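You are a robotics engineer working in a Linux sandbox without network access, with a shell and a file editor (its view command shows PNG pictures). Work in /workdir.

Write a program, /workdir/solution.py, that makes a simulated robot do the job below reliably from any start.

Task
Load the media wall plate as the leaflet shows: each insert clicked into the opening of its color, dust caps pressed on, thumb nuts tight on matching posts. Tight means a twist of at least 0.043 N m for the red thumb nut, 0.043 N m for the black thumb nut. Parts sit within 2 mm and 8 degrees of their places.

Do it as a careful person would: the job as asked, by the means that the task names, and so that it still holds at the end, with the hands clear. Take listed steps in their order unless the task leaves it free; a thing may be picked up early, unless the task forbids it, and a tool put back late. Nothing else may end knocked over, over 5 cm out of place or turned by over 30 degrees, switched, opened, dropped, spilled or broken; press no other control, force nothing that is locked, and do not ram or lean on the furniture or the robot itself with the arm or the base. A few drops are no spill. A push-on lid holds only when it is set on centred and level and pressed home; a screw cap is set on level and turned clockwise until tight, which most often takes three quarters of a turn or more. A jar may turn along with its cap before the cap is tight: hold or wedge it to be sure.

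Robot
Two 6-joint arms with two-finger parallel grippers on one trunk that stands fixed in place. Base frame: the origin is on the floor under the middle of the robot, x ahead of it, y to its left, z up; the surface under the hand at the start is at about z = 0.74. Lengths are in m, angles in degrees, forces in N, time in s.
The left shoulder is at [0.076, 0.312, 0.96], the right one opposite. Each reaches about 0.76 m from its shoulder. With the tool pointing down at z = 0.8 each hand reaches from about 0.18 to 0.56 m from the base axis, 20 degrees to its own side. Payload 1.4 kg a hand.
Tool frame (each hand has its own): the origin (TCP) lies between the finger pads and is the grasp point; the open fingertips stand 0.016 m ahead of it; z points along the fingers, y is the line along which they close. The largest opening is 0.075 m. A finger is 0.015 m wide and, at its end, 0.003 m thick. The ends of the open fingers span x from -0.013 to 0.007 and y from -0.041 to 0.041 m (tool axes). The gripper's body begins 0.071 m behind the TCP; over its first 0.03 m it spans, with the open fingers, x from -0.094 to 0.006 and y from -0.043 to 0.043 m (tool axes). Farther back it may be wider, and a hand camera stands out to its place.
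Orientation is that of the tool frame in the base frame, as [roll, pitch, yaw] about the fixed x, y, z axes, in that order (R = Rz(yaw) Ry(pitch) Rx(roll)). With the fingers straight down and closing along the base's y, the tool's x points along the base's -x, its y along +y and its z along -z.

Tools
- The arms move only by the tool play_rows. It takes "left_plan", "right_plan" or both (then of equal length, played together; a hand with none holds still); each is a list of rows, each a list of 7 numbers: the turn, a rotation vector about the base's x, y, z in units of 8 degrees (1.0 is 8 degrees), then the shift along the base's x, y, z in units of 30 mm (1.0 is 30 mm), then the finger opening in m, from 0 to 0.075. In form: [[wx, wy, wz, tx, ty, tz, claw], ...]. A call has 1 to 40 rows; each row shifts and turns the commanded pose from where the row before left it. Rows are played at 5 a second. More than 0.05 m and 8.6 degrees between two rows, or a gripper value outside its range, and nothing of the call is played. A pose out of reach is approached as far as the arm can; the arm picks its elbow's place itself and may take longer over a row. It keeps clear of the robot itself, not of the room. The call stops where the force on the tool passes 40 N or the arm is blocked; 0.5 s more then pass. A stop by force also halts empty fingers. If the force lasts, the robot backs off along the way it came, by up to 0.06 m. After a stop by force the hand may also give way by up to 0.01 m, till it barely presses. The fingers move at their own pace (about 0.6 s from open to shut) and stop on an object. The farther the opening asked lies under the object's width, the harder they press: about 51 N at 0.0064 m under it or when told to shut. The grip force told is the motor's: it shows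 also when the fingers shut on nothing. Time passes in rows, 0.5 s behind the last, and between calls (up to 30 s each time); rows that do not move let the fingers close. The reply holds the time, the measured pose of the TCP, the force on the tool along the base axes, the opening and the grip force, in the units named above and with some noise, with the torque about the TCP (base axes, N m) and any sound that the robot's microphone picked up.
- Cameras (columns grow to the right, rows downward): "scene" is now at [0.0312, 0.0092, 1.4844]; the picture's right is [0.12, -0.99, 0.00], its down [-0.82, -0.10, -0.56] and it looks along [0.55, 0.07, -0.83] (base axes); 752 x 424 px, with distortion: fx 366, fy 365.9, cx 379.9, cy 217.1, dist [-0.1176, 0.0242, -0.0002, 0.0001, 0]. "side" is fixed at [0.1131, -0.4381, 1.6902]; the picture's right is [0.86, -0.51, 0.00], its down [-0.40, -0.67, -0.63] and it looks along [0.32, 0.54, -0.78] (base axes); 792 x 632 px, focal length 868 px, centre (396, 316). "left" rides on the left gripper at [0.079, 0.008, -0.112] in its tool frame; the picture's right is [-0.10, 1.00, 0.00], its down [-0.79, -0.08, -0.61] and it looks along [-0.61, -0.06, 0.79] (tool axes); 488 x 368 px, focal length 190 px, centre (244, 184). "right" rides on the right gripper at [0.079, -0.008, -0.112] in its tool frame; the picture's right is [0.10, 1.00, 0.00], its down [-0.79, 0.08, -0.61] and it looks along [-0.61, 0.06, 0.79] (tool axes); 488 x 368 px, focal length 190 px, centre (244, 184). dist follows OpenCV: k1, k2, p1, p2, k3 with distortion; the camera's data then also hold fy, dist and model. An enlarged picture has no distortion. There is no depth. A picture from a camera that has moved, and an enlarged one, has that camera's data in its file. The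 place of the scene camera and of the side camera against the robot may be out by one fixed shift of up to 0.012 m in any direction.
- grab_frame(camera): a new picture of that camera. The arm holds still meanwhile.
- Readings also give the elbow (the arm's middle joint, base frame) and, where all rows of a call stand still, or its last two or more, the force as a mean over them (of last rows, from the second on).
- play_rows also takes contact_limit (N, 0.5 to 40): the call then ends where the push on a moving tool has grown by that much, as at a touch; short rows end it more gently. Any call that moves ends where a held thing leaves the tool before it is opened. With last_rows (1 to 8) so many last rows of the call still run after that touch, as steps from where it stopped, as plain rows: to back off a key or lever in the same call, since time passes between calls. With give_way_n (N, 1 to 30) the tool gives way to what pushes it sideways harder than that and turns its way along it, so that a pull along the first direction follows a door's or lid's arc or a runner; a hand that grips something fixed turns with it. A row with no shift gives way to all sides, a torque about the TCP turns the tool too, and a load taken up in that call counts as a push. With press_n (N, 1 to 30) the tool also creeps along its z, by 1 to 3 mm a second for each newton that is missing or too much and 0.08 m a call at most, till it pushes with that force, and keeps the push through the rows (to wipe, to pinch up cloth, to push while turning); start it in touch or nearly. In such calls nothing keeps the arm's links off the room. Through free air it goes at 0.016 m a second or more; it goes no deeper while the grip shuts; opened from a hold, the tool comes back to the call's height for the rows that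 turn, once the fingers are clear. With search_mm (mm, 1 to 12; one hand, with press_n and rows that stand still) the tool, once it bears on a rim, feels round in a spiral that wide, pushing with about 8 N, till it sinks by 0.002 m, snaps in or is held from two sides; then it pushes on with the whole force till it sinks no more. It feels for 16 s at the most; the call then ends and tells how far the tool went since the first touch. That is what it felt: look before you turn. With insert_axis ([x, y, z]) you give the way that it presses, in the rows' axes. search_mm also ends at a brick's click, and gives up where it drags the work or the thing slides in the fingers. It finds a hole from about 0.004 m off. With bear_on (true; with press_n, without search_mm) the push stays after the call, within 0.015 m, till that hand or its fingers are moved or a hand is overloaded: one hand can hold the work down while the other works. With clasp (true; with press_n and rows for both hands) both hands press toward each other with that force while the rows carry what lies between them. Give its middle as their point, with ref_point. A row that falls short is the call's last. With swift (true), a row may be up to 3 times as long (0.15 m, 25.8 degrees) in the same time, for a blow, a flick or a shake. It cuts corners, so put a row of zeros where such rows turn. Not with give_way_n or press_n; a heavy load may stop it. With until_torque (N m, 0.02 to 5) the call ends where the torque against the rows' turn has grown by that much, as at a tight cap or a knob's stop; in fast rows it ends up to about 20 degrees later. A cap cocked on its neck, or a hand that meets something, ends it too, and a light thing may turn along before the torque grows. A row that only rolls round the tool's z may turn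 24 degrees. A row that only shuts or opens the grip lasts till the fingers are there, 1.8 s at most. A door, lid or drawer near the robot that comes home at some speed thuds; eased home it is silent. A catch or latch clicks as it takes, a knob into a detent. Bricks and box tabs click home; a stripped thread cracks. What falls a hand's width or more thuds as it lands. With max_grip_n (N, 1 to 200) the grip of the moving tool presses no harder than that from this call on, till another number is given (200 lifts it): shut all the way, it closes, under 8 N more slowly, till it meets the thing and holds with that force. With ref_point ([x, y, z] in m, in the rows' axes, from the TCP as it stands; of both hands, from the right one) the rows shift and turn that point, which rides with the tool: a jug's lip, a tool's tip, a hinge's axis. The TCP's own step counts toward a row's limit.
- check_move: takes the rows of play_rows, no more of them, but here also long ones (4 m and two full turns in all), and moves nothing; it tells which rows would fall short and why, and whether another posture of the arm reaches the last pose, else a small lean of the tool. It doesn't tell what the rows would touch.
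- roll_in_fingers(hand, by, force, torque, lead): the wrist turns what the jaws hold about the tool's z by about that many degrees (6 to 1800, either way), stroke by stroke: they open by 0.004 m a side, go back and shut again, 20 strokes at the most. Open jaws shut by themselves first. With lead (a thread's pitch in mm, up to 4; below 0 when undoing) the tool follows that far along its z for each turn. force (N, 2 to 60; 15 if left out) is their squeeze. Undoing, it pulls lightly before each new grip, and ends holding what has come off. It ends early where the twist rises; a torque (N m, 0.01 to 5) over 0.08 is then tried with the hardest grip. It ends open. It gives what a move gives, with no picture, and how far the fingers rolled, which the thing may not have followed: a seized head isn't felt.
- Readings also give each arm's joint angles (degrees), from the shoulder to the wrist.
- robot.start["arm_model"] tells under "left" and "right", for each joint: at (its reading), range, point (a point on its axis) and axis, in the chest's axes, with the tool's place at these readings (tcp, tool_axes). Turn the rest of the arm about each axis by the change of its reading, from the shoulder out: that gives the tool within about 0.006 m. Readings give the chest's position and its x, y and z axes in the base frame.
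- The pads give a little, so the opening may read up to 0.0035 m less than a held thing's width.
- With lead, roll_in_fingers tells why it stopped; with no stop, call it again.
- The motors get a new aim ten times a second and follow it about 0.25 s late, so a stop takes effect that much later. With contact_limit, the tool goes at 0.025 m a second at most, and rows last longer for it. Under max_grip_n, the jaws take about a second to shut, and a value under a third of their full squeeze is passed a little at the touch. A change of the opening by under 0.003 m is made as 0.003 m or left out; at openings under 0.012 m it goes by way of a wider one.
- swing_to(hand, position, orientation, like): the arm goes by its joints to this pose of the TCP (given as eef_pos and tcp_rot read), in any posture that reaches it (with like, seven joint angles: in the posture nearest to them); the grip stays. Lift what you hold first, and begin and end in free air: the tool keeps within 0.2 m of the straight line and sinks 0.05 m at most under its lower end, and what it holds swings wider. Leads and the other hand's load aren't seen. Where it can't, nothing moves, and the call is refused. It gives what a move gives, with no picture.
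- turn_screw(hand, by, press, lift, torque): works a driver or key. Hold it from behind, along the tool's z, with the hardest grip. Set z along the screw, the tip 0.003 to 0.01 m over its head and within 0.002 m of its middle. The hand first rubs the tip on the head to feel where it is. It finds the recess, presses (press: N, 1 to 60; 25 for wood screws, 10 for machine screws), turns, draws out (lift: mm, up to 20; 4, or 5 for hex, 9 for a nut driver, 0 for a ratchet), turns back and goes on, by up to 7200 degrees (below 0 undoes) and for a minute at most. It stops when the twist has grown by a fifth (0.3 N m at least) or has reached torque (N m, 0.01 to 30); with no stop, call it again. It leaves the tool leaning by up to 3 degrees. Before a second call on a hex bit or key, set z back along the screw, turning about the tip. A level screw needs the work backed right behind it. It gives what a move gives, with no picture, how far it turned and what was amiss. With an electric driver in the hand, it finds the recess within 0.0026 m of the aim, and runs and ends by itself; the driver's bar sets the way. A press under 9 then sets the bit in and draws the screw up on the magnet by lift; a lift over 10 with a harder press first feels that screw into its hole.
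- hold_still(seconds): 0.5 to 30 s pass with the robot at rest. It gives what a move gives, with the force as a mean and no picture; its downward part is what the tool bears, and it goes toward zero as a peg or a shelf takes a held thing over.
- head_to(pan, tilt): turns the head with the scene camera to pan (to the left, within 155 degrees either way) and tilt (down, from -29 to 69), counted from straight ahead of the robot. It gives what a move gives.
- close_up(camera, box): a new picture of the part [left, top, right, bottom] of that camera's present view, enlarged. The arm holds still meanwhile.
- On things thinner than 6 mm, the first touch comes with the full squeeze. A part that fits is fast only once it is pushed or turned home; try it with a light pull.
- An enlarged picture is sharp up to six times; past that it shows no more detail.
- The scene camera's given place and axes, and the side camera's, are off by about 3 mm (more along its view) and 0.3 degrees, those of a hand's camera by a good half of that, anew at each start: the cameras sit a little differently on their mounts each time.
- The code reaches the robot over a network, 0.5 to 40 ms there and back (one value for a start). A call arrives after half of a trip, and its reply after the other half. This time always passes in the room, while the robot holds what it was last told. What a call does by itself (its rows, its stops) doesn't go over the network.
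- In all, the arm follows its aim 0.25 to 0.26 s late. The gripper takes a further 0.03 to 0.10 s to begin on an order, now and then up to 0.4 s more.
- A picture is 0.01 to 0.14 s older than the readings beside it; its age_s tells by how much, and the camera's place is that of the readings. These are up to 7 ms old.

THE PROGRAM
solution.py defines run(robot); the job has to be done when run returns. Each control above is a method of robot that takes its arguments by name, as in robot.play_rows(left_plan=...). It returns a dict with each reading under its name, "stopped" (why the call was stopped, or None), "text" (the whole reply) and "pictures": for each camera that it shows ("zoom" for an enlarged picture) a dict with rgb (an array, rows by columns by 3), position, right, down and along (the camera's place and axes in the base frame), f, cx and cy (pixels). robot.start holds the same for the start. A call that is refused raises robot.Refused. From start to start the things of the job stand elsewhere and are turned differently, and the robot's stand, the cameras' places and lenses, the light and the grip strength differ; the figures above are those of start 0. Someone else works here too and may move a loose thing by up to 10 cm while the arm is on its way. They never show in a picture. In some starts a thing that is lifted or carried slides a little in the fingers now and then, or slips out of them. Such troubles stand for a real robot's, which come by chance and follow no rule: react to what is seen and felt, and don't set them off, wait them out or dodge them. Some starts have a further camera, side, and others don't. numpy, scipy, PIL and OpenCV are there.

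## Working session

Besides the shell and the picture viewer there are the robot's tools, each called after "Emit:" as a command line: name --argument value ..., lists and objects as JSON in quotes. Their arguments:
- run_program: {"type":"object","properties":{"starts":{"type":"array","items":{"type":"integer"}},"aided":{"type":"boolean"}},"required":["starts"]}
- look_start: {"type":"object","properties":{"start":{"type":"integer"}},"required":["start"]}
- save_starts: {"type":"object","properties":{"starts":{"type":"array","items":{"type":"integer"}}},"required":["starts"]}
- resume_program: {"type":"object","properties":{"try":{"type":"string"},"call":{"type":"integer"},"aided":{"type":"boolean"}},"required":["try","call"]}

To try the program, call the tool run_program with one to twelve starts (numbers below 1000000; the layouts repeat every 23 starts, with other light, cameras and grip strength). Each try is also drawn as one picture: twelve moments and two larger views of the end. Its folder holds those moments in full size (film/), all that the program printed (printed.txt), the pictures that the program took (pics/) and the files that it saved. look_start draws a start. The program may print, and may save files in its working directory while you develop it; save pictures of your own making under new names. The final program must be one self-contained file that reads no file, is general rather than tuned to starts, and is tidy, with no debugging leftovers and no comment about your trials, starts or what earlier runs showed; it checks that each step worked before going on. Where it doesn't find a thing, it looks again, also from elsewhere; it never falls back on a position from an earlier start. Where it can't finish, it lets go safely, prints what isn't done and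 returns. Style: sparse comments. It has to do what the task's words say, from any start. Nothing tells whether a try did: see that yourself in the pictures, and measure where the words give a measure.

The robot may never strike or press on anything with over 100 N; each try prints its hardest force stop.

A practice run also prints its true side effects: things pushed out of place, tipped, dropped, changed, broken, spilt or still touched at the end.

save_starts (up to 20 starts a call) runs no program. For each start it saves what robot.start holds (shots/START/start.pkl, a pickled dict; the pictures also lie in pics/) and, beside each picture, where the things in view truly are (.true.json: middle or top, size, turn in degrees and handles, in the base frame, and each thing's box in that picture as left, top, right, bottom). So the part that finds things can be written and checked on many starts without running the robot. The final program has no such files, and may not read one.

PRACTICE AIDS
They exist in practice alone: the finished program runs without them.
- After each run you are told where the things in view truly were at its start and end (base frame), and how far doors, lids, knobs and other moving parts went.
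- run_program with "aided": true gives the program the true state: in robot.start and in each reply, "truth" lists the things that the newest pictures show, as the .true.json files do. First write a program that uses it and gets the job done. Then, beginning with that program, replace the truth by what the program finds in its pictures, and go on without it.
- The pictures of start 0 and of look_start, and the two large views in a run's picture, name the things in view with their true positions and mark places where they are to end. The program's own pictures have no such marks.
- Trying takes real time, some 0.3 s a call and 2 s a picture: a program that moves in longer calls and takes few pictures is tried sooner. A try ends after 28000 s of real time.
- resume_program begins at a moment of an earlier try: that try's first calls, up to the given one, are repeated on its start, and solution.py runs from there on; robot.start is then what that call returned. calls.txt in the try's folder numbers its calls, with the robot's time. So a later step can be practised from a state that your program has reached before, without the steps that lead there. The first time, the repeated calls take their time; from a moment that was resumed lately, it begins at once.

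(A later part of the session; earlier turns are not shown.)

```bash
cd /workdir; cat > tools_list.py <<'EOF'
import json, glob, os, pickle, sys
for s in range(20):
    T = {}
    for cam in ['scene','side','left','right']:
        f = f'shots/{s}/pics/000_{cam}.true.json'
        if os.path.exists(f):
            for t in json.load(open(f))['things']:
                T[(t['name'], tuple(t['centre']))] = t
    st = pickle.load(open(f'shots/{s}/start.pkl','rb'))
    print('== start', s, list(st['pictures']), st['head pan, tilt'], st['chest position'], st['left_eef_pos'], st['right_eef_pos'])
    for k in sorted(T):
        t = T[k]
        print('   %-22s %s yaw %6.0f tilt %4d z %s' % (t['name'], t['centre'], t['yaw'], t['tilt'], t['foot_top_z']))
EOF
python3 tools_list.py
```

```text
== start 0 ['scene', 'right', 'left', 'side'] [6.8, 56.1] [0.0002, 0.0001, 0.96] [0.2403, 0.4813, 1.0215] [0.2742, -0.4392, 0.9857]
   black speaker post     [0.642, -0.134, 0.748] yaw   -106 tilt   90 z [0.74, 0.757]
   black thumb nut        [0.485, -0.091, 0.76] yaw    163 tilt    0 z [0.752, 0.768]
   blue data jack         [0.568, 0.261, 0.782] yaw    -88 tilt    0 z [0.767, 0.798]
   dust cap               [0.534, 0.362, 0.758] yaw      4 tilt    0 z [0.752, 0.764]
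   dust cap               [0.567, 0.219, 0.752] yaw    -10 tilt   36 z [0.74, 0.763]
   grey video coupler     [0.564, 0.361, 0.783] yaw    -88 tilt    0 z [0.767, 0.8]
   jack parts board       [0.534, 0.31, 0.758] yaw    -88 tilt    0 z [0.74, 0.776]
   orange data jack       [0.566, 0.311, 0.782] yaw    -88 tilt    0 z [0.767, 0.798]
   red speaker post       [0.644, -0.179, 0.748] yaw     82 tilt   90 z [0.74, 0.757]
   red thumb nut          [0.438, -0.155, 0.748] yaw     10 tilt  180 z [0.74, 0.756]
   wall plate holder      [0.55, 0.063, 0.76] yaw    -81 tilt    0 z [0.74, 0.78]
   white coax coupler     [0.532, -0.164, 0.76] yaw     93 tilt   90 z [0.752, 0.769]
== start 1 ['scene', 'right', 'left', 'side'] [18.1, 67.4] [0.0002, -0.0002, 0.96] [0.2682, 0.4605, 0.9652] [0.255, -0.4657, 0.9994]
   black speaker post     [0.572, -0.16, 0.778] yaw    -90 tilt    0 z [0.755, 0.802]
   black thumb nut        [0.51, -0.24, 0.76] yaw    -90 tilt    0 z [0.752, 0.768]
   blue data jack         [0.572, 0.2, 0.782] yaw    -90 tilt    0 z [0.767, 0.798]
   dust cap               [0.49, 0.215, 0.758] yaw     37 tilt    0 z [0.752, 0.764]
   dust cap               [0.604, 0.165, 0.752] yaw   -148 tilt   39 z [0.74, 0.764]
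   grey video coupler     [0.572, 0.3, 0.783] yaw    -90 tilt    0 z [0.767, 0.8]
   jack parts board       [0.54, 0.25, 0.758] yaw    -90 tilt    0 z [0.74, 0.776]
   orange data jack       [0.572, 0.25, 0.782] yaw    -90 tilt    0 z [0.767, 0.798]
   red speaker post       [0.439, -0.173, 0.748] yaw    -95 tilt   90 z [0.74, 0.757]
   red thumb nut          [0.526, -0.2, 0.76] yaw   -124 tilt    0 z [0.752, 0.768]
   wall plate holder      [0.551, 0.005, 0.76] yaw    -94 tilt    0 z [0.74, 0.78]
   white coax coupler     [0.469, -0.2, 0.748] yaw     82 tilt   90 z [0.74, 0.757]
== start 2 ['scene', 'right', 'left', 'side'] [-3.7, 55.7] [-0.0, 0.0002, 0.9601] [0.2588, 0.4706, 0.9647] [0.2691, -0.4582, 0.9926]
   black speaker post     [0.481, -0.182, 0.76] yaw    177 tilt   90 z [0.752, 0.769]
   black thumb nut        [0.519, -0.198, 0.76] yaw   -110 tilt    0 z [0.752, 0.768]
   blue data jack         [0.572, 0.2, 0.782] yaw    -90 tilt    0 z [0.767, 0.798]
   dust cap               [0.487, 0.275, 0.758] yaw    -32 tilt    0 z [0.752, 0.764]
   dust cap               [0.581, 0.345, 0.749] yaw    176 tilt   90 z [0.74, 0.758]
   grey video coupler     [0.572, 0.3, 0.783] yaw    -90 tilt    0 z [0.767, 0.8]
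   jack parts board       [0.54, 0.25, 0.758] yaw    -90 tilt    0 z [0.74, 0.776]
   orange data jack       [0.572, 0.25, 0.782] yaw    -90 tilt    0 z [0.767, 0.798]
   post parts board       [0.54, -0.21, 0.758] yaw    -90 tilt    0 z [0.74, 0.776]
   red speaker post       [0.491, -0.116, 0.748] yaw   -155 tilt   90 z [0.74, 0.757]
   red thumb nut          [0.567, -0.341, 0.747] yaw    159 tilt   90 z [0.737, 0.757]
   wall plate holder      [0.549, 0.037, 0.76] yaw    -96 tilt    0 z [0.74, 0.78]
   white coax coupler     [0.617, -0.237, 0.75] yaw      4 tilt   90 z [0.74, 0.761]
== start 3 ['scene', 'right', 'left', 'side'] [15.4, 51.8] [0.0, 0.0, 0.96] [0.2651, 0.4588, 1.0149] [0.261, -0.4654, 0.9647]
   black speaker post     [0.541, -0.171, 0.76] yaw    -73 tilt   90 z [0.752, 0.769]
   black thumb nut        [0.442, -0.214, 0.748] yaw     95 tilt  180 z [0.74, 0.756]
   blue data jack         [0.585, 0.224, 0.782] yaw    -83 tilt    0 z [0.767, 0.798]
   dust cap               [0.469, 0.349, 0.749] yaw     75 tilt   90 z [0.74, 0.758]
   dust cap               [0.509, 0.166, 0.749] yaw      6 tilt   90 z [0.74, 0.758]
   grey video coupler     [0.572, 0.324, 0.783] yaw    -83 tilt    0 z [0.767, 0.8]
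   jack parts board       [0.546, 0.27, 0.758] yaw    -83 tilt    0 z [0.74, 0.776]
   orange data jack       [0.578, 0.274, 0.782] yaw    -83 tilt    0 z [0.767, 0.798]
   post parts board       [0.54, -0.21, 0.758] yaw    -90 tilt    0 z [0.74, 0.776]
   red speaker post       [0.636, -0.143, 0.75] yaw     10 tilt   90 z [0.74, 0.761]
   red thumb nut          [0.523, -0.217, 0.76] yaw   -134 tilt    0 z [0.752, 0.768]
   wall plate holder      [0.552, 0.008, 0.76] yaw    -90 tilt    0 z [0.74, 0.78]
   white coax coupler     [0.499, -0.111, 0.75] yaw     90 tilt   90 z [0.74, 0.761]
== start 4 ['scene', 'right', 'left', 'side'] [13.1, 49.9] [0.0, 0.0002, 0.96] [0.2861, 0.4258, 0.9646] [0.3172, -0.2362, 0.9678]
   black speaker post     [0.531, -0.269, 0.76] yaw     40 tilt   90 z [0.752, 0.769]
   black thumb nut        [0.51, -0.34, 0.76] yaw    -90 tilt    0 z [0.752, 0.768]
   blue data jack         [0.582, 0.095, 0.782] yaw    -88 tilt    0 z [0.767, 0.798]
   dust cap               [0.499, 0.075, 0.758] yaw   -154 tilt    0 z [0.752, 0.764]
   dust cap               [0.517, 0.208, 0.758] yaw   -139 tilt    0 z [0.752, 0.764]
   grey video coupler     [0.578, 0.195, 0.783] yaw    -88 tilt    0 z [0.767, 0.8]
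   jack parts board       [0.548, 0.143, 0.758] yaw    -88 tilt    0 z [0.74, 0.776]
   orange data jack       [0.58, 0.145, 0.782] yaw    -88 tilt    0 z [0.767, 0.798]
   post parts board       [0.54, -0.31, 0.758] yaw    -90 tilt    0 z [0.74, 0.776]
   red speaker post       [0.453, -0.26, 0.748] yaw    -77 tilt   90 z [0.74, 0.757]
   red thumb nut          [0.554, -0.222, 0.748] yaw    -99 tilt    0 z [0.74, 0.756]
   wall plate holder      [0.564, -0.073, 0.76] yaw    -93 tilt    0 z [0.74, 0.78]
   white coax coupler     [0.631, -0.234, 0.75] yaw     30 tilt   90 z [0.74, 0.761]
== start 5 ['scene', 'right', 'left', 'side'] [-3.4, 56.7] [-0.0001, 0.0002, 0.96] [0.2794, 0.4373, 0.9655] [0.2398, -0.4846, 0.9654]
   black speaker post     [0.526, -0.222, 0.76] yaw    -75 tilt   90 z [0.752, 0.769]
   black thumb nut        [0.51, -0.29, 0.76] yaw    -90 tilt    0 z [0.752, 0.768]
   blue data jack         [0.559, 0.149, 0.782] yaw   -102 tilt    0 z [0.767, 0.798]
   dust cap               [0.502, 0.182, 0.758] yaw   -102 tilt    0 z [0.752, 0.764]
   dust cap               [0.604, 0.141, 0.746] yaw   -144 tilt    0 z [0.74, 0.752]
   grey video coupler     [0.58, 0.247, 0.783] yaw   -102 tilt    0 z [0.767, 0.8]
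   jack parts board       [0.538, 0.205, 0.758] yaw   -102 tilt    0 z [0.74, 0.776]
   orange data jack       [0.569, 0.198, 0.782] yaw   -102 tilt    0 z [0.767, 0.798]
   post parts board       [0.54, -0.26, 0.758] yaw    -90 tilt    0 z [0.74, 0.776]
   red speaker post       [0.615, -0.275, 0.748] yaw     92 tilt   90 z [0.74, 0.757]
   red thumb nut          [0.482, -0.214, 0.76] yaw      8 tilt    0 z [0.752, 0.768]
   wall plate holder      [0.544, -0.019, 0.76] yaw    -85 tilt    0 z [0.74, 0.78]
   white coax coupler     [0.505, -0.164, 0.751] yaw     85 tilt  109 z [0.736, 0.767]
== start 6 ['scene', 'right', 'left', 'side'] [4.0, 57.0] [0.0, 0.0, 0.96] [0.2599, 0.4656, 0.9653] [0.2633, -0.4611, 1.0005]
   black speaker post     [0.508, -0.214, 0.76] yaw     52 tilt   90 z [0.752, 0.769]
   black thumb nut        [0.472, -0.192, 0.748] yaw     77 tilt    0 z [0.74, 0.756]
   blue data jack         [0.57, 0.217, 0.782] yaw    -92 tilt    0 z [0.767, 0.798]
   dust cap               [0.51, 0.328, 0.758] yaw     -6 tilt    0 z [0.752, 0.764]
   dust cap               [0.531, 0.2, 0.758] yaw     66 tilt    0 z [0.752, 0.764]
   grey video coupler     [0.574, 0.317, 0.783] yaw    -92 tilt    0 z [0.767, 0.8]
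   jack parts board       [0.54, 0.268, 0.758] yaw    -92 tilt    0 z [0.74, 0.776]
   orange data jack       [0.572, 0.267, 0.782] yaw    -92 tilt    0 z [0.767, 0.798]
   red speaker post       [0.619, -0.085, 0.748] yaw    123 tilt   90 z [0.74, 0.757]
   red thumb nut          [0.549, -0.122, 0.748] yaw    124 tilt    0 z [0.74, 0.756]
   wall plate holder      [0.545, 0.041, 0.76] yaw    -90 tilt    0 z [0.74, 0.78]
   white coax coupler     [0.488, -0.146, 0.76] yaw    154 tilt   90 z [0.752, 0.769]
== start 7 ['scene', 'right', 'left', 'side'] [8.5, 57.6] [-0.0, 0.0001, 0.9599] [0.2982, 0.1484, 1.0271] [0.2801, -0.4268, 0.963]
   black speaker post     [0.612, -0.103, 0.748] yaw   -114 tilt   90 z [0.74, 0.757]
   black thumb nut        [0.51, -0.14, 0.76] yaw    -90 tilt    0 z [0.752, 0.768]
   blue data jack         [0.572, 0.3, 0.782] yaw    -90 tilt    0 z [0.767, 0.798]
   dust cap               [0.459, 0.283, 0.749] yaw    -32 tilt   90 z [0.74, 0.758]
   dust cap               [0.498, 0.421, 0.758] yaw    168 tilt    0 z [0.752, 0.764]
   grey video coupler     [0.572, 0.4, 0.783] yaw    -90 tilt    0 z [0.767, 0.8]
   jack parts board       [0.54, 0.35, 0.758] yaw    -90 tilt    0 z [0.74, 0.776]
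   orange data jack       [0.572, 0.35, 0.782] yaw    -90 tilt    0 z [0.767, 0.798]
   red speaker post       [0.572, -0.16, 0.778] yaw    -90 tilt    0 z [0.755, 0.802]
   red thumb nut          [0.51, -0.08, 0.76] yaw    -90 tilt    0 z [0.752, 0.768]
   wall plate holder      [0.549, 0.126, 0.76] yaw    -98 tilt    0 z [0.74, 0.78]
   white coax coupler     [0.476, -0.001, 0.75] yaw    115 tilt   90 z [0.74, 0.761]
== start 8 ['scene', 'right', 'left', 'side'] [-13.0, 60.7] [-0.0001, -0.0001, 0.96] [0.2536, 0.4793, 0.9649] [0.2748, -0.4465, 0.9644]
   black speaker post     [0.572, -0.11, 0.778] yaw    -90 tilt    0 z [0.755, 0.802]
   black thumb nut        [0.51, -0.19, 0.76] yaw    -90 tilt    0 z [0.752, 0.768]
   blue data jack         [0.555, 0.255, 0.782] yaw   -100 tilt    0 z [0.767, 0.798]
   dust cap               [0.488, 0.364, 0.758] yaw    -13 tilt    0 z [0.752, 0.764]
   dust cap               [0.499, 0.241, 0.758] yaw      3 tilt    0 z [0.752, 0.764]
   grey video coupler     [0.572, 0.354, 0.783] yaw   -100 tilt    0 z [0.767, 0.8]
   jack parts board       [0.532, 0.31, 0.758] yaw   -100 tilt    0 z [0.74, 0.776]
   orange data jack       [0.563, 0.304, 0.782] yaw   -100 tilt    0 z [0.767, 0.798]
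   post parts board       [0.54, -0.16, 0.758] yaw    -90 tilt    0 z [0.74, 0.776]
   red speaker post       [0.524, -0.118, 0.76] yaw    -58 tilt   90 z [0.752, 0.769]
   red thumb nut          [0.446, -0.122, 0.748] yaw     29 tilt  180 z [0.74, 0.756]
   wall plate holder      [0.561, 0.074, 0.76] yaw    -78 tilt    0 z [0.74, 0.78]
   white coax coupler     [0.534, -0.163, 0.76] yaw     61 tilt   90 z [0.752, 0.769]
== start 9 ['scene', 'right', 'left', 'side'] [5.6, 58.1] [-0.0001, 0.0, 0.9599] [0.2426, 0.489, 0.9649] [0.2774, -0.4359, 0.9664]
   black speaker post     [0.489, -0.091, 0.76] yaw    148 tilt   90 z [0.752, 0.769]
   black thumb nut        [0.51, -0.14, 0.76] yaw    -90 tilt    0 z [0.752, 0.768]
   blue data jack         [0.572, 0.3, 0.782] yaw    -90 tilt    0 z [0.767, 0.798]
   dust cap               [0.461, 0.297, 0.749] yaw   -107 tilt   90 z [0.74, 0.758]
   dust cap               [0.484, 0.408, 0.758] yaw   -144 tilt    0 z [0.752, 0.764]
   grey video coupler     [0.572, 0.4, 0.783] yaw    -90 tilt    0 z [0.767, 0.8]
   jack parts board       [0.54, 0.35, 0.758] yaw    -90 tilt    0 z [0.74, 0.776]
   orange data jack       [0.572, 0.35, 0.782] yaw    -90 tilt    0 z [0.767, 0.798]
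   red speaker post       [0.621, -0.218, 0.75] yaw    -49 tilt   90 z [0.74, 0.761]
   red thumb nut          [0.503, -0.041, 0.76] yaw     80 tilt    0 z [0.752, 0.768]
   wall plate holder      [0.548, 0.135, 0.76] yaw    -82 tilt    0 z [0.74, 0.78]
   white coax coupler     [0.625, -0.117, 0.75] yaw    -17 tilt   90 z [0.74, 0.761]
== start 10 ['scene', 'right', 'left', 'side'] [5.5, 58.9] [0.0001, -0.0, 0.9601] [0.2557, 0.4672, 0.9636] [0.2631, -0.455, 0.9654]
   black speaker post     [0.592, -0.107, 0.75] yaw     72 tilt   90 z [0.74, 0.761]
   black thumb nut        [0.51, -0.24, 0.76] yaw    -90 tilt    0 z [0.752, 0.768]
   blue data jack         [0.56, 0.203, 0.782] yaw    -84 tilt    0 z [0.767, 0.798]
   dust cap               [0.475, 0.148, 0.749] yaw    -64 tilt   90 z [0.74, 0.758]
   dust cap               [0.496, 0.299, 0.758] yaw    111 tilt    0 z [0.752, 0.764]
   grey video coupler     [0.548, 0.302, 0.783] yaw    -84 tilt    0 z [0.767, 0.8]
   jack parts board       [0.522, 0.249, 0.758] yaw    -84 tilt    0 z [0.74, 0.776]
   orange data jack       [0.554, 0.253, 0.782] yaw    -84 tilt    0 z [0.767, 0.798]
   post parts board       [0.54, -0.21, 0.758] yaw    -90 tilt    0 z [0.74, 0.776]
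   red speaker post       [0.504, -0.135, 0.76] yaw    118 tilt   90 z [0.752, 0.769]
   red thumb nut          [0.471, -0.193, 0.748] yaw    -99 tilt    0 z [0.74, 0.756]
   wall plate holder      [0.552, 0.028, 0.76] yaw    -94 tilt    0 z [0.74, 0.78]
   white coax coupler     [0.505, -0.189, 0.76] yaw   -171 tilt   90 z [0.752, 0.769]
== start 11 ['scene', 'right', 'left', 'side'] [-7.2, 59.0] [-0.0, 0.0001, 0.96] [0.2843, 0.4234, 0.9635] [0.2298, -0.4954, 0.9657]
   black speaker post     [0.503, -0.31, 0.76] yaw    145 tilt   90 z [0.752, 0.769]
   black thumb nut        [0.452, -0.275, 0.747] yaw     32 tilt   90 z [0.737, 0.757]
   blue data jack         [0.563, 0.095, 0.782] yaw    -92 tilt    0 z [0.767, 0.798]
   dust cap               [0.485, 0.221, 0.758] yaw    -83 tilt    0 z [0.752, 0.764]
   dust cap               [0.501, 0.125, 0.758] yaw    157 tilt    0 z [0.752, 0.764]
   grey video coupler     [0.567, 0.195, 0.783] yaw    -92 tilt    0 z [0.767, 0.8]
   jack parts board       [0.533, 0.146, 0.758] yaw    -92 tilt    0 z [0.74, 0.776]
   orange data jack       [0.565, 0.145, 0.782] yaw    -92 tilt    0 z [0.767, 0.798]
   post parts board       [0.54, -0.31, 0.758] yaw    -90 tilt    0 z [0.74, 0.776]
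   red speaker post       [0.539, -0.311, 0.76] yaw     75 tilt   90 z [0.752, 0.769]
   red thumb nut          [0.588, -0.222, 0.748] yaw   -119 tilt    0 z [0.74, 0.756]
   wall plate holder      [0.563, -0.065, 0.76] yaw    -93 tilt    0 z [0.74, 0.78]
   white coax coupler     [0.526, -0.233, 0.76] yaw     83 tilt   90 z [0.752, 0.769]
== start 12 ['scene', 'right', 'left', 'side'] [16.5, 49.2] [0.0, -0.0001, 0.96] [0.2599, 0.4573, 0.9648] [0.2548, -0.4628, 0.9664]
   black speaker post     [0.527, -0.142, 0.76] yaw    -28 tilt   90 z [0.752, 0.769]
   black thumb nut        [0.608, -0.293, 0.748] yaw   -112 tilt    0 z [0.74, 0.756]
   blue data jack         [0.571, 0.236, 0.782] yaw    -68 tilt    0 z [0.767, 0.798]
   dust cap               [0.478, 0.329, 0.758] yaw    175 tilt    0 z [0.752, 0.764]
   dust cap               [0.52, 0.202, 0.758] yaw   -175 tilt    0 z [0.752, 0.764]
   grey video coupler     [0.534, 0.329, 0.783] yaw    -68 tilt    0 z [0.767, 0.8]
   jack parts board       [0.523, 0.271, 0.758] yaw    -68 tilt    0 z [0.74, 0.776]
   orange data jack       [0.552, 0.283, 0.782] yaw    -68 tilt    0 z [0.767, 0.798]
   post parts board       [0.54, -0.21, 0.758] yaw    -90 tilt    0 z [0.74, 0.776]
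   red speaker post       [0.453, -0.139, 0.75] yaw   -174 tilt   90 z [0.74, 0.761]
   red thumb nut          [0.461, -0.218, 0.747] yaw   -104 tilt   90 z [0.737, 0.757]
   wall plate holder      [0.561, 0.028, 0.76] yaw    -88 tilt    0 z [0.74, 0.78]
   white coax coupler     [0.611, -0.221, 0.748] yaw    -93 tilt   90 z [0.74, 0.757]
== start 13 ['scene', 'right', 'left', 'side'] [22.1, 52.0] [-0.0002, 0.0001, 0.96] [0.2627, 0.4695, 1.0034] [0.2646, -0.4559, 0.9657]
   black speaker post     [0.532, -0.184, 0.76] yaw     54 tilt   90 z [0.752, 0.769]
   black thumb nut        [0.502, -0.099, 0.748] yaw   -106 tilt  180 z [0.74, 0.756]
   blue data jack         [0.598, 0.248, 0.782] yaw    -73 tilt    0 z [0.767, 0.798]
   dust cap               [0.467, 0.261, 0.746] yaw    -56 tilt  180 z [0.74, 0.752]
   dust cap               [0.522, 0.311, 0.758] yaw      8 tilt    0 z [0.752, 0.764]
   grey video coupler     [0.568, 0.344, 0.783] yaw    -73 tilt    0 z [0.767, 0.8]
   jack parts board       [0.553, 0.287, 0.758] yaw    -73 tilt    0 z [0.74, 0.776]
   orange data jack       [0.583, 0.296, 0.782] yaw    -73 tilt    0 z [0.767, 0.798]
   post parts board       [0.54, -0.21, 0.758] yaw    -90 tilt    0 z [0.74, 0.776]
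   red speaker post       [0.572, -0.26, 0.778] yaw    -90 tilt    0 z [0.755, 0.802]
   red thumb nut          [0.537, -0.141, 0.76] yaw      6 tilt    0 z [0.752, 0.768]
   wall plate holder      [0.552, 0.033, 0.76] yaw   -100 tilt    0 z [0.74, 0.78]
   white coax coupler     [0.572, -0.21, 0.779] yaw    -90 tilt    0 z [0.757, 0.801]
== start 14 ['scene', 'right', 'left', 'side'] [-1.7, 56.2] [0.0001, 0.0, 0.96] [0.288, 0.414, 0.9653] [0.223, -0.4994, 0.9648]
   black speaker post     [0.533, -0.25, 0.76] yaw     57 tilt   90 z [0.752, 0.769]
   black thumb nut        [0.51, -0.34, 0.76] yaw    -90 tilt    0 z [0.752, 0.768]
   blue data jack         [0.58, 0.134, 0.782] yaw    -81 tilt    0 z [0.767, 0.798]
   dust cap               [0.47, 0.076, 0.746] yaw     56 tilt  180 z [0.74, 0.752]
   dust cap               [0.471, 0.17, 0.753] yaw     63 tilt   31 z [0.74, 0.765]
   grey video coupler     [0.564, 0.232, 0.783] yaw    -81 tilt    0 z [0.767, 0.8]
   jack parts board       [0.541, 0.178, 0.758] yaw    -81 tilt    0 z [0.74, 0.776]
   orange data jack       [0.572, 0.183, 0.782] yaw    -81 tilt    0 z [0.767, 0.798]
   post parts board       [0.54, -0.31, 0.758] yaw    -90 tilt    0 z [0.74, 0.776]
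   red speaker post       [0.572, -0.36, 0.778] yaw    -90 tilt    0 z [0.755, 0.802]
   red thumb nut          [0.52, -0.289, 0.76] yaw     76 tilt    0 z [0.752, 0.768]
   wall plate holder      [0.544, -0.08, 0.76] yaw    -86 tilt    0 z [0.74, 0.78]
   white coax coupler     [0.619, -0.327, 0.75] yaw    -31 tilt   90 z [0.74, 0.761]
== start 15 ['scene', 'right', 'left', 'side'] [11.1, 57.8] [0.0001, -0.0, 0.96] [0.2653, 0.4577, 0.9655] [0.2574, -0.4654, 0.9643]
   black speaker post     [0.545, -0.1, 0.75] yaw    113 tilt   90 z [0.74, 0.761]
   black thumb nut        [0.51, -0.24, 0.76] yaw    -90 tilt    0 z [0.752, 0.768]
   blue data jack         [0.572, 0.2, 0.782] yaw    -90 tilt    0 z [0.767, 0.798]
   dust cap               [0.46, 0.258, 0.749] yaw   -129 tilt   90 z [0.74, 0.758]
   dust cap               [0.469, 0.338, 0.749] yaw    180 tilt   90 z [0.74, 0.758]
   grey video coupler     [0.572, 0.3, 0.783] yaw    -90 tilt    0 z [0.767, 0.8]
   jack parts board       [0.54, 0.25, 0.758] yaw    -90 tilt    0 z [0.74, 0.776]
   orange data jack       [0.572, 0.25, 0.782] yaw    -90 tilt    0 z [0.767, 0.798]
   post parts board       [0.54, -0.21, 0.758] yaw    -90 tilt    0 z [0.74, 0.776]
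   red speaker post       [0.572, -0.26, 0.778] yaw    -90 tilt    0 z [0.755, 0.802]
   red thumb nut          [0.472, -0.22, 0.748] yaw    -47 tilt    0 z [0.74, 0.756]
   wall plate holder      [0.54, 0.02, 0.76] yaw    -90 tilt    0 z [0.74, 0.78]
   white coax coupler     [0.649, -0.206, 0.748] yaw     42 tilt   90 z [0.74, 0.757]
== start 16 ['scene', 'right', 'left', 'side'] [11.5, 51.2] [0.0001, 0.0, 0.9601] [0.2635, 0.4612, 0.965] [0.2571, -0.4629, 0.9665]
   black speaker post     [0.513, -0.141, 0.76] yaw    154 tilt   90 z [0.752, 0.769]
   black thumb nut        [0.487, -0.217, 0.76] yaw   -109 tilt    0 z [0.752, 0.768]
   blue data jack         [0.573, 0.207, 0.782] yaw    -88 tilt    0 z [0.767, 0.798]
   dust cap               [0.483, 0.364, 0.746] yaw     88 tilt  180 z [0.74, 0.752]
   dust cap               [0.641, 0.285, 0.746] yaw   -110 tilt  180 z [0.74, 0.752]
   grey video coupler     [0.569, 0.307, 0.783] yaw    -88 tilt    0 z [0.767, 0.8]
   jack parts board       [0.539, 0.256, 0.758] yaw    -88 tilt    0 z [0.74, 0.776]
   orange data jack       [0.571, 0.257, 0.782] yaw    -88 tilt    0 z [0.767, 0.798]
   post parts board       [0.54, -0.21, 0.758] yaw    -90 tilt    0 z [0.74, 0.776]
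   red speaker post       [0.532, -0.219, 0.76] yaw     71 tilt   90 z [0.752, 0.769]
   red thumb nut          [0.611, -0.16, 0.747] yaw     44 tilt   90 z [0.737, 0.757]
   wall plate holder      [0.591, -0.002, 0.76] yaw    -87 tilt    0 z [0.74, 0.78]
   white coax coupler     [0.572, -0.21, 0.779] yaw    -90 tilt    0 z [0.757, 0.801]
== start 17 ['scene', 'right', 'left', 'side'] [14.9, 55.4] [0.0001, 0.0001, 0.9599] [0.2767, 0.4337, 0.9669] [0.2429, -0.4825, 0.9645]
   black speaker post     [0.499, -0.192, 0.76] yaw    -12 tilt   90 z [0.752, 0.769]
   black thumb nut        [0.51, -0.29, 0.76] yaw    -90 tilt    0 z [0.752, 0.768]
   blue data jack         [0.568, 0.149, 0.782] yaw    -92 tilt    0 z [0.767, 0.798]
   dust cap               [0.486, 0.297, 0.749] yaw   -136 tilt   90 z [0.74, 0.758]
   dust cap               [0.512, 0.234, 0.758] yaw   -149 tilt    0 z [0.752, 0.764]
   grey video coupler     [0.572, 0.249, 0.783] yaw    -92 tilt    0 z [0.767, 0.8]
   jack parts board       [0.538, 0.201, 0.758] yaw    -92 tilt    0 z [0.74, 0.776]
   orange data jack       [0.57, 0.199, 0.782] yaw    -92 tilt    0 z [0.767, 0.798]
   post parts board       [0.54, -0.26, 0.758] yaw    -90 tilt    0 z [0.74, 0.776]
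   red speaker post       [0.572, -0.31, 0.778] yaw    -90 tilt    0 z [0.755, 0.802]
   red thumb nut          [0.461, -0.272, 0.747] yaw    -90 tilt   90 z [0.737, 0.757]
   wall plate holder      [0.541, -0.036, 0.76] yaw    -86 tilt    0 z [0.74, 0.78]
   white coax coupler     [0.625, -0.263, 0.748] yaw    -88 tilt   90 z [0.74, 0.757]
== start 18 ['scene', 'right', 'left', 'side'] [19.0, 45.4] [-0.0002, -0.0002, 0.96] [0.2604, 0.4675, 0.9663] [0.2612, -0.4627, 0.9661]
   black speaker post     [0.534, -0.14, 0.76] yaw     -2 tilt   90 z [0.752, 0.769]
   black thumb nut        [0.61, -0.198, 0.748] yaw   -146 tilt    0 z [0.74, 0.756]
   blue data jack         [0.572, 0.2, 0.782] yaw    -90 tilt    0 z [0.767, 0.798]
   dust cap               [0.458, 0.208, 0.749] yaw     62 tilt   90 z [0.74, 0.758]
   dust cap               [0.528, 0.337, 0.754] yaw    145 tilt   39 z [0.74, 0.768]
   grey video coupler     [0.572, 0.3, 0.783] yaw    -90 tilt    0 z [0.767, 0.8]
   jack parts board       [0.54, 0.25, 0.758] yaw    -90 tilt    0 z [0.74, 0.776]
   orange data jack       [0.572, 0.25, 0.782] yaw    -90 tilt    0 z [0.767, 0.798]
   post parts board       [0.54, -0.21, 0.758] yaw    -90 tilt    0 z [0.74, 0.776]
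   red speaker post       [0.494, -0.132, 0.76] yaw    107 tilt   90 z [0.752, 0.769]
   red thumb nut          [0.509, -0.21, 0.76] yaw   -124 tilt    0 z [0.752, 0.768]
   wall plate holder      [0.578, 0.013, 0.76] yaw    -93 tilt    0 z [0.74, 0.78]
   white coax coupler     [0.572, -0.21, 0.779] yaw    -90 tilt    0 z [0.757, 0.801]
== start 19 ['scene', 'right', 'left', 'side'] [17.7, 54.2] [0.0, -0.0002, 0.96] [0.2541, 0.4679, 0.9647] [0.2667, -0.4571, 0.9912]
   black speaker post     [0.465, -0.174, 0.752] yaw   -178 tilt  111 z [0.736, 0.768]
   black thumb nut        [0.51, -0.19, 0.76] yaw    -90 tilt    0 z [0.752, 0.768]
   blue data jack         [0.58, 0.247, 0.782] yaw    -92 tilt    0 z [0.767, 0.798]
   dust cap               [0.472, 0.33, 0.746] yaw      0 tilt    0 z [0.74, 0.752]
   dust cap               [0.501, 0.256, 0.758] yaw    145 tilt    0 z [0.752, 0.764]
   grey video coupler     [0.583, 0.347, 0.783] yaw    -92 tilt    0 z [0.767, 0.8]
   jack parts board       [0.55, 0.298, 0.758] yaw    -92 tilt    0 z [0.74, 0.776]
   orange data jack       [0.582, 0.297, 0.782] yaw    -92 tilt    0 z [0.767, 0.798]
   red speaker post       [0.572, -0.21, 0.778] yaw    -90 tilt    0 z [0.755, 0.802]
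   red thumb nut          [0.528, -0.106, 0.76] yaw    103 tilt    0 z [0.752, 0.768]
   wall plate holder      [0.552, 0.077, 0.76] yaw    -97 tilt    0 z [0.74, 0.78]
   white coax coupler     [0.572, -0.16, 0.779] yaw    -90 tilt    0 z [0.757, 0.801]
```

```bash
cd /workdir; cat > /tmp/m.py <<'EOF'
import cv2, numpy as np
ims=[]
for s in range(20):
    im=cv2.imread(f'shots/{s}/pics/000_scene.png')
    ims.append(cv2.resize(im,(376,212),interpolation=cv2.INTER_AREA))
rows=[np.hstack(ims[i:i+4]) for i in range(0,20,4)]
cv2.imwrite('/tmp/a.png',np.vstack(rows))
import pickle
np.set_printoptions(precision=4,suppress=True,linewidth=200)
from scipy.spatial.transform import Rotation as Rot
for s in [0,1,2,7]:
  st=pickle.load(open(f'shots/{s}/start.pkl','rb'))
  for h in ['left','right']:
    m=st['arm_model'][h]
    # bring to zero config
    P=np.array(m['point']);A=np.array(m['axis']);at=np.array(m['at']);t=np.array(m['tcp']);R=np.array(m['tool_axes']).T
    q=np.array([0,0,0,90,90,90,0.])
    for i in range(7):
        if i==2: continue
        r=Rot.from_rotvec(A[i]*np.radians(q[i]-at[i])).as_matrix()
        for j in range(i+1,7):
            P[j]=P[i]+r@(P[j]-P[i]);A[j]=r@A[j]
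        t=P[i]+r@(t-P[i]);R=r@R
    if s==0: print(h,P,A,R,sep='\n')
    print(s,h,t, {c:(round(p['f'],1),p['cx'],p['cy'],p.get('dist')) for c,p in st['pictures'].items() if c in (h,'scene')})
EOF
python3 /tmp/m.py
```

```text
left
[[ 0.06    0.3    -0.0409]
 [ 0.08    0.3     0.    ]
 [ 0.08    0.3     0.    ]
 [ 0.08    0.3     0.264 ]
 [ 0.325   0.2999  0.324 ]
 [ 0.3645  0.3001  0.25  ]
 [ 0.325   0.3     0.2147]]
[[ 0.      0.     -1.    ]
 [-0.0001  1.      0.    ]
 [ 0.      0.      0.    ]
 [-0.0001  1.      0.    ]
 [-0.0001  1.      0.    ]
 [ 1.      0.     -0.    ]
 [ 0.      0.0001  1.    ]]
[[-1.      0.     -0.    ]
 [-0.      1.     -0.0001]
 [ 0.0001 -0.     -1.    ]]
0 left [0.281  0.3    0.0837] {'scene': (366.0, 379.9, 217.1, array([-0.1176,  0.0242, -0.0002,  0.0001,  0.    ])), 'left': (190.5, 244.0, 184.0, None)}
right
[[ 0.06   -0.3    -0.0409]
 [ 0.08   -0.3     0.    ]
 [ 0.08   -0.3     0.    ]
 [ 0.08   -0.3     0.264 ]
 [ 0.325  -0.3     0.324 ]
 [ 0.3645 -0.3     0.25  ]
 [ 0.325  -0.3     0.2147]]
[[ 0.      0.      1.    ]
 [-0.0001  1.      0.    ]
 [ 0.      0.      0.    ]
 [-0.0001  1.     -0.    ]
 [-0.0001  1.     -0.    ]
 [-1.     -0.     -0.0001]
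 [ 0.0001 -0.0001 -1.0001]]
[[-1.     -0.0001  0.0001]
 [-0.      1.     -0.0001]
 [-0.0001 -0.0001 -1.0001]]
0 right [ 0.281  -0.3     0.0837] {'scene': (366.0, 379.9, 217.1, array([-0.1176,  0.0242, -0.0002,  0.0001,  0.    ])), 'right': (190.5, 244.0, 184.0, None)}
1 left [0.281  0.3    0.0837] {'scene': (356.3, 379.9, 217.1, array([-0.1176,  0.0242, -0.0002,  0.0001,  0.    ])), 'left': (190.5, 244.0, 184.0, None)}
1 right [ 0.281  -0.3     0.0837] {'scene': (356.3, 379.9, 217.1, array([-0.1176,  0.0242, -0.0002,  0.0001,  0.    ])), 'right': (190.5, 244.0, 184.0, None)}
2 left [0.281  0.3001 0.0837] {'scene': (323.6, 379.9, 217.1, array([-0.1176,  0.0242, -0.0002,  0.0001,  0.    ])), 'left': (190.5, 244.0, 184.0, None)}
2 right [ 0.281  -0.3     0.0837] {'scene': (323.6, 379.9, 217.1, array([-0.1176,  0.0242, -0.0002,  0.0001,  0.    ])), 'right': (190.5, 244.0, 184.0, None)}
7 left [0.2811 0.3    0.0837] {'scene': (404.7, 379.9, 217.1, array([-0.1176,  0.0242, -0.0002,  0.0001,  0.    ])), 'left': (190.5, 244.0, 184.0, None)}
7 right [ 0.281  -0.3001  0.0837] {'scene': (404.7, 379.9, 217.1, array([-0.1176,  0.0242, -0.0002,  0.0001,  0.    ])), 'right': (190.5, 244.0, 184.0, None)}
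```

View /tmp/a.png

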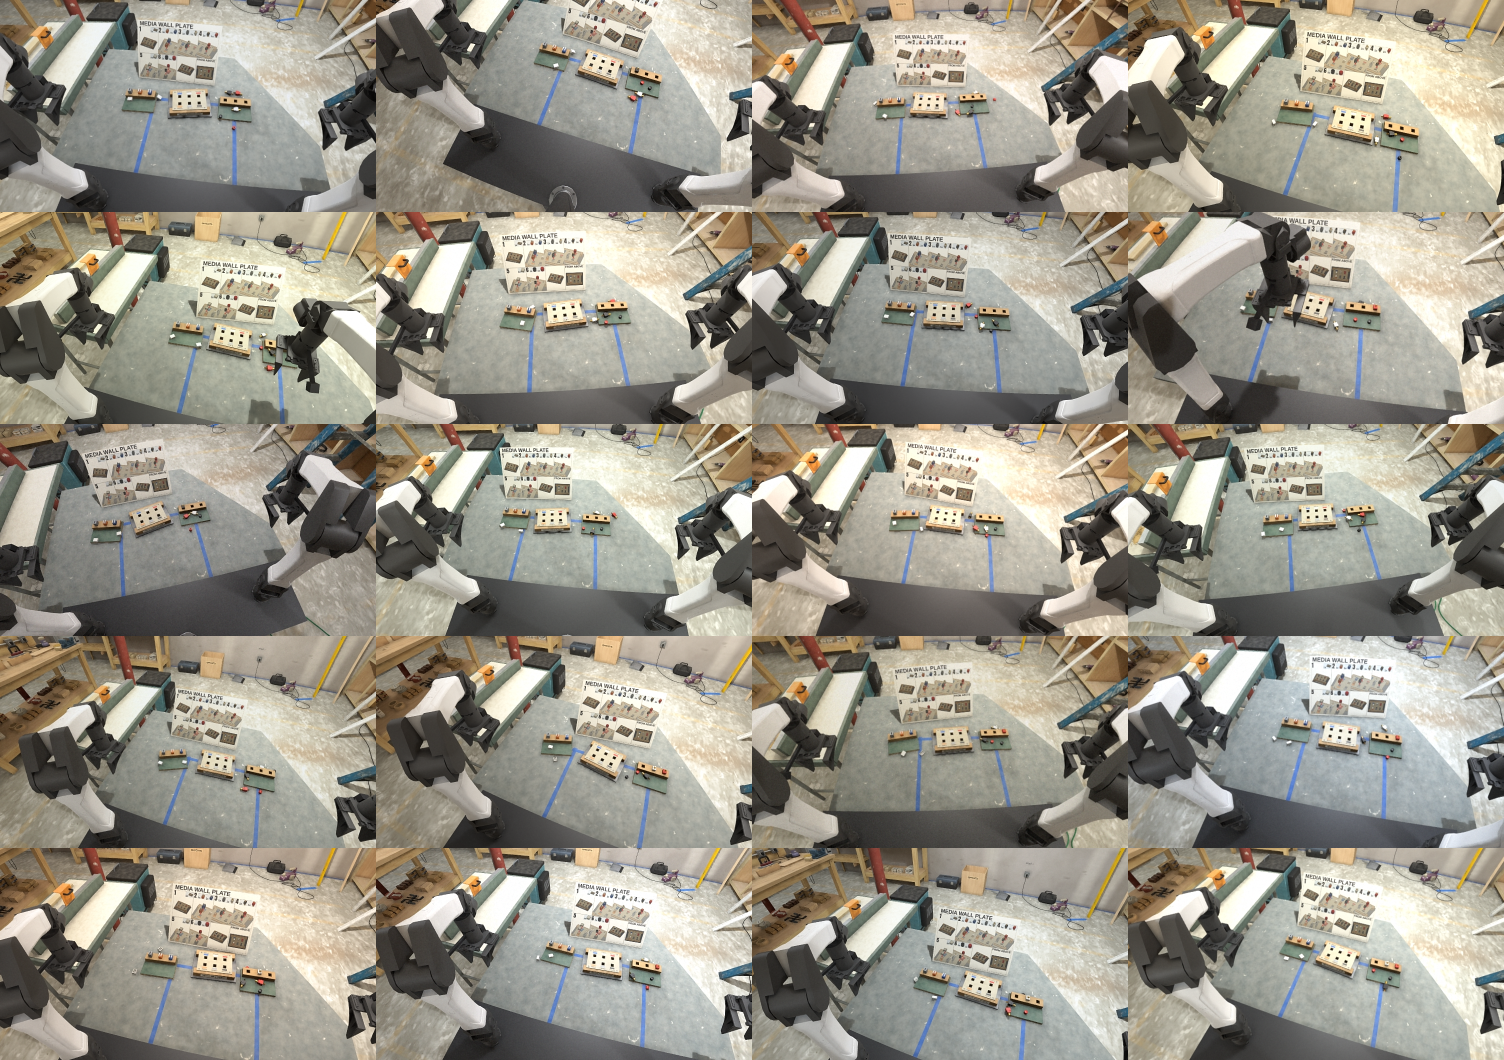

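```bash
mkdir -p /workdir/src /workdir/dev; cd /workdir; cat > src/a_kin.py <<'EOF'
import time

import cv2
import numpy as np
from scipy.optimize import least_squares
from scipy.spatial.transform import Rotation

HANDS = ('left', 'right')
X, Y, Z = np.eye(3)


def unit(v):
    v = np.asarray(v, float)
    return v / max(np.linalg.norm(v), 1e-12)


def rot(axis, degrees):
    return cv2.Rodrigues(unit(axis) * np.radians(degrees))[0]


def rotvec(R):
    return Rotation.from_matrix(R).as_rotvec()


def angle(R):
    return np.degrees(np.arccos(np.clip((np.trace(R[:3, :3]) - 1) / 2, -1, 1)))


def between(a, b):
    return np.degrees(np.arccos(np.clip(unit(a) @ unit(b), -1, 1)))


def pose(R=None, p=(0, 0, 0)):
    T = np.eye(4)
    if R is not None:
        T[:3, :3] = R
    T[:3, 3] = p
    return T


def inv(T):
    return pose(T[:3, :3].T, -T[:3, :3].T @ T[:3, 3])


def apply(T, points):
    return np.asarray(points, float) @ T[:3, :3].T + T[:3, 3]


def shifted(T, d):
    return pose(T[:3, :3], T[:3, 3] + d)


def twist(v):
    return pose(cv2.Rodrigues(np.array(v[:3], float))[0], v[3:6])


def blend(A, B, s):
    turn = cv2.Rodrigues(s * rotvec(B[:3, :3] @ A[:3, :3].T))[0]
    return pose(turn @ A[:3, :3], (1 - s) * A[:3, 3] + s * B[:3, 3])


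DOWN = np.diag([-1.0, 1.0, -1.0])
UPPER, FORE, FORE_BEND = 0.264, np.hypot(0.245, 0.06), np.arctan2(0.06, 0.245)
WRIST, HAND, HAND_OFF = 0.074, 0.1663, 0.044
LOW = np.array([-148, -88, 2, -88, 2, -118.0])
HIGH = np.array([173, 118, 175, 88, 178, 118.0])


def side_of(hand):
    return 1.0 if hand == 'left' else -1.0


def solve_arm(hand, T):
    """Joint angles for a stack of tool poses, and the room left in reach (m) and joint range (degrees)."""
    T = np.asarray(T, float)
    s = side_of(hand)
    R = T[..., :3, :3]
    w = T[..., :3, 3] - R @ np.array([HAND_OFF, 0, HAND]) - np.array([0.06, 0.3 * s, 0.96])
    az = np.arctan2(w[..., 1], w[..., 0])
    c, n = np.cos(az)[..., None], np.sin(az)[..., None]
    M = np.stack([c * R[..., 0, :] + n * R[..., 1, :], c * R[..., 1, :] - n * R[..., 0, :], R[..., 2, :]], -2) @ DOWN
    pitch = np.arctan2(M[..., 0, 2], M[..., 2, 2])
    sway = -np.arcsin(np.clip(M[..., 1, 2], -1, 1))
    roll = np.arctan2(M[..., 1, 0], M[..., 1, 1])
    r = np.hypot(w[..., 0], w[..., 1]) - 0.02 + WRIST * np.sin(pitch)
    h = w[..., 2] + WRIST * np.cos(pitch)
    d = np.maximum(np.hypot(r, h), 1e-6)
    bend = np.arccos(np.clip((d * d - UPPER ** 2 - FORE ** 2) / (2 * UPPER * FORE), -1, 1))
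    q1 = np.arctan2(r, h) - np.arctan2(FORE * np.sin(bend), UPPER + FORE * np.cos(bend))
    q2 = bend + FORE_BEND
    q = np.degrees(np.stack([-s * az, q1, q2, pitch + np.pi - q1 - q2, np.pi / 2 + s * sway, s * roll], -1))
    return q, UPPER + FORE - d, np.minimum(q - LOW, HIGH - q).min(-1)


def arm_frames(hand, q):
    """Shoulder, elbow, wrist and hand-root points and the tool pose for six joint angles."""
    s = side_of(hand)
    A = rot(Z, -s * q[0])
    shoulder = np.array([0.06, 0.3 * s, 0.96]) + A @ [0.02, 0, 0]
    elbow = shoulder + A @ rot(Y, q[1]) @ [0, 0, UPPER]
    wrist = elbow + A @ rot(Y, q[1] + q[2] - 90) @ [0.245, 0, 0.06]
    B = A @ rot(Y, q[1] + q[2] + q[3] - 180)
    root = wrist - B @ [0, 0, WRIST]
    R = B @ rot(X, s * (q[4] - 90)) @ rot(Z, s * q[5]) @ DOWN
    return np.array([shoulder, elbow, wrist, root]), pose(R, root + R @ [HAND_OFF, 0, HAND])
EOF
cat > dev/t_kin.py <<'EOF'
exec(open('/workdir/src/a_kin.py').read())
import pickle
np.set_printoptions(precision=4,suppress=True,linewidth=200)
for s in [0,7]:
  st=pickle.load(open(f'/workdir/shots/{s}/start.pkl','rb'))
  for h in HANDS:
    T=pose(Rotation.from_euler('xyz',st[h+'_tcp_rot'],degrees=True).as_matrix(),st[h+'_eef_pos'])
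    q,a,b=solve_arm(h,T)
    print(q,st[h+'_joint angles'],a,b, arm_frames(h,q)[1][:3,3]-T[:3,3])
# reach map: right arm, point, yaw of closing axis, tilt
for hand,p in [('right',(0.57,-0.015,0.80)),('left',(0.57,0.07,0.80)),('right',(0.57,0.09,0.80)),('right',(0.64,-0.14,0.75))]:
  print(hand,p)
  print('      '+' '.join('%4d'%t for t in range(-90,91,10)))
  for yaw in range(-180,180,30):
    row=[]
    for t in range(-90,91,10):
        T=pose(rot(Z,yaw)@DOWN@rot(Y,-t),p)
        q,a,b=solve_arm(hand,T)
        row.append('%4d'%(a*1000) if a>0 and b>0 else '   .')
    print('%5d '%yaw+' '.join(row))
T=pose(DOWN@rot(Y,-30));print(T[:3,2],T[:3,0])
EOF
python3 dev/t_kin.py
```

```text
[-38.6598   3.5297  91.4696  84.229   90.6668 -37.8625] [-38.7, 3.5, 0.0, 91.4, 84.3, 90.7, -37.9] 0.11415424833593668 3.7710043942040983 [0. 0. 0.]
[-27.7337   6.0105  97.3252  78.175   91.2198 -27.0243] [-27.7, 5.9, 0.0, 97.4, 78.1, 91.2, -27.1] 0.13120897382468155 9.824965012806885 [-0.  0.  0.]
[27.7313 10.6129 82.1432 86.2058 88.8457 27.0365] [27.7, 10.6, 0.0, 82.2, 86.2, 88.8, 27.0] 0.0891722736543284 1.7941649824638688 [-0.  0. -0.]
[-25.0766   6.3455 102.1556  73.251   91.2248 -24.1652] [-25.1, 6.4, 0.0, 102.1, 73.3, 91.2, -24.2] 0.14603507570339397 14.748965900793706 [0. 0. 0.]
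right (0.57, -0.015, 0.8)
       -90  -80  -70  -60  -50  -40  -30  -20  -10    0   10   20   30   40   50   60   70   80   90
 -180    .    .    .    .    .    .    .    .    .    .    .    .    .    .    .    .    .    .    .
 -150    .    .    .    .    .    .    .    .    .    .    .    .    .    .    .    .    .    .    .
 -120    .    .    .    .    .    .    .    .    .    .    .    .    .    .    .    .    .    .    .
  -90    .    .    .   37   30   22   12    .    .    .    .    .    .    .    .    .    .    .    .
  -60    .    .    .    .    .    .    .    .    .    .    .    .    .    .    .    .    .    .    .
  -30    .    .    .    .    .    .    .    .    .    .    .    .    .    5   23   40   57   74   75
    0    .    .    .    .    .    .    .    .    .    .    .    .   18   53   86  114  136  147  145
   30    .    .    .    .    .    .    .    .    .    .    .    .   28   69  106  138  160  172  172
   60    .    .    .    .    .    .    .    .    .    .    .    .   17   52   84  112  133  144  142
   90    .    .    .    .    .    .    .    .    .    .    .    .    .    2   18   34   50   68   71
  120    .    .    .    .    .    .    .    .    .    .    .    .    .    .    .    .    .    .    .
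  150    .    .    .   44   37   27   16    2    .    .    .    .    .    .    .    .    .    .    .
left (0.57, 0.07, 0.8)
       -90  -80  -70  -60  -50  -40  -30  -20  -10    0   10   20   30   40   50   60   70   80   90
 -180    .    .    .    .    .    .    .    .    .    .    .    .    .    .    .    .    .    .    .
 -150    .    .    .    .    .    .   53    .    .    .    .    .    .    .    .    .    .    .    .
 -120    .    .    .    .    .    .    .    .    .    .    .    .    .    .    .    .    .    .    .
  -90    .    .    .    .    .    .    .    .    .    .    .    .    1   15   28   38   50   66   80
  -60    .    .    .    .    .    .    .    .    .    .    .    3   37   70  100  127  148  158  155
  -30    .    .    .    .    .    .    .    .    .    .    .   10   53   93  130  161  184  195  194
    0    .    .    .    .    .    .    .    .    .    .    .    7   46   83  117  146  168  178  176
   30    .    .    .    .    .    .    .    .    .    .    .    .   17   39   60   80   98  113  111
   60    .    .    .    .    .    .    .    .    .    .    .    .    .    .    .    .    .    .    .
   90    .    .   39   35   33   28   22   13    1    .    .    .    .    .    .    .    .    .    .
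  120    .    .    .    .    .    .    .    .    .    .    .    .    .    .    .    .    .    .    .
  150    .    .    .    .    .    .    .    .    .    .    .    .    .    .    .    .    .    .    .
right (0.57, 0.09, 0.8)
       -90  -80  -70  -60  -50  -40  -30  -20  -10    0   10   20   30   40   50   60   70   80   90
 -180    .    .    .    .    .    .    .    .    .    .    .    .    .    .    .    .    .    .    .
 -150    .    .    .    .    .    .    .    .    .    .    .    .    .    .    .    .    .    .    .
 -120    .    .    .    .    .    .    .    .    .    .    .    .    .    .    .    .    .    .    .
  -90    .    .    .    .    .    .    .    .    .    .    .    .    .    .    .    .    .    .    .
  -60    .    .    .    .    .    .    .    .    .    .    .    .    .    .    .    .    .    .    .
  -30    .    .    .    .    .    .    .    .    .    .    .    .    .    .    .    .    .    .    .
    0    .    .    .    .    .    .    .    .    .    .    .    .    .    .   16   43   64   75   74
   30    .    .    .    .    .    .    .    .    .    .    .    .    .   11   47   78  101  114  115
   60    .    .    .    .    .    .    .    .    .    .    .    .    .    2   37   66   88  100  101
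   90    .    .    .    .    .    .    .    .    .    .    .    .    .    .    .    6   25   39   39
  120    .    .    .    .    .    .    .    .    .    .    .    .    .    .    .    .    .    .    .
  150    .    .    .    .    .    .    .    .    .    .    .    .    .    .    .    .    .    .    .
right (0.64, -0.14, 0.75)
       -90  -80  -70  -60  -50  -40  -30  -20  -10    0   10   20   30   40   50   60   70   80   90
 -180    .    .    .    .    .    .    .    .    .    .    .    .    .    .    .    .    .    .    .
 -150    .    .    .    .    .    .    .    .    .    .    .    .    .    .    .    .    .    .    .
 -120    .    .    .    .    .    .    .    .    .    .    .    .    .    .    .    .    .    .    .
  -90    .    .    .    .    .    .    .    .    .    .    .    .    .    .    .    .    .    .    .
  -60    .    .    .    .    .    .    .    .    .    .    .    .    .    .    .    .    .    .    .
  -30    .    .    .    .    .    .    .    .    .    .    .    .    .   18   42   63   79   86   78
    0    .    .    .    .    .    .    .    .    .    .    .    .   13   50   84  111  128  135  129
   30    .    .    .    .    .    .    .    .    .    .    .    .   13   51   84  111  129  135  130
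   60    .    .    .    .    .    .    .    .    .    .    .    .    .   19   44   65   81   88   80
   90    .    .    .    .    .    .    .    .    .    .    .    .    .    .    .    .    .    .    .
  120    .    .    .    .    .    .    .    .    .    .    .    .    .    .    .    .    .    .    .
  150    .    .    .    .    .    .    .    .    .    .    .    .    .    .    .    .    .    .    .
[ 0.5    0.    -0.866] [-0.866  0.    -0.5  ]
```

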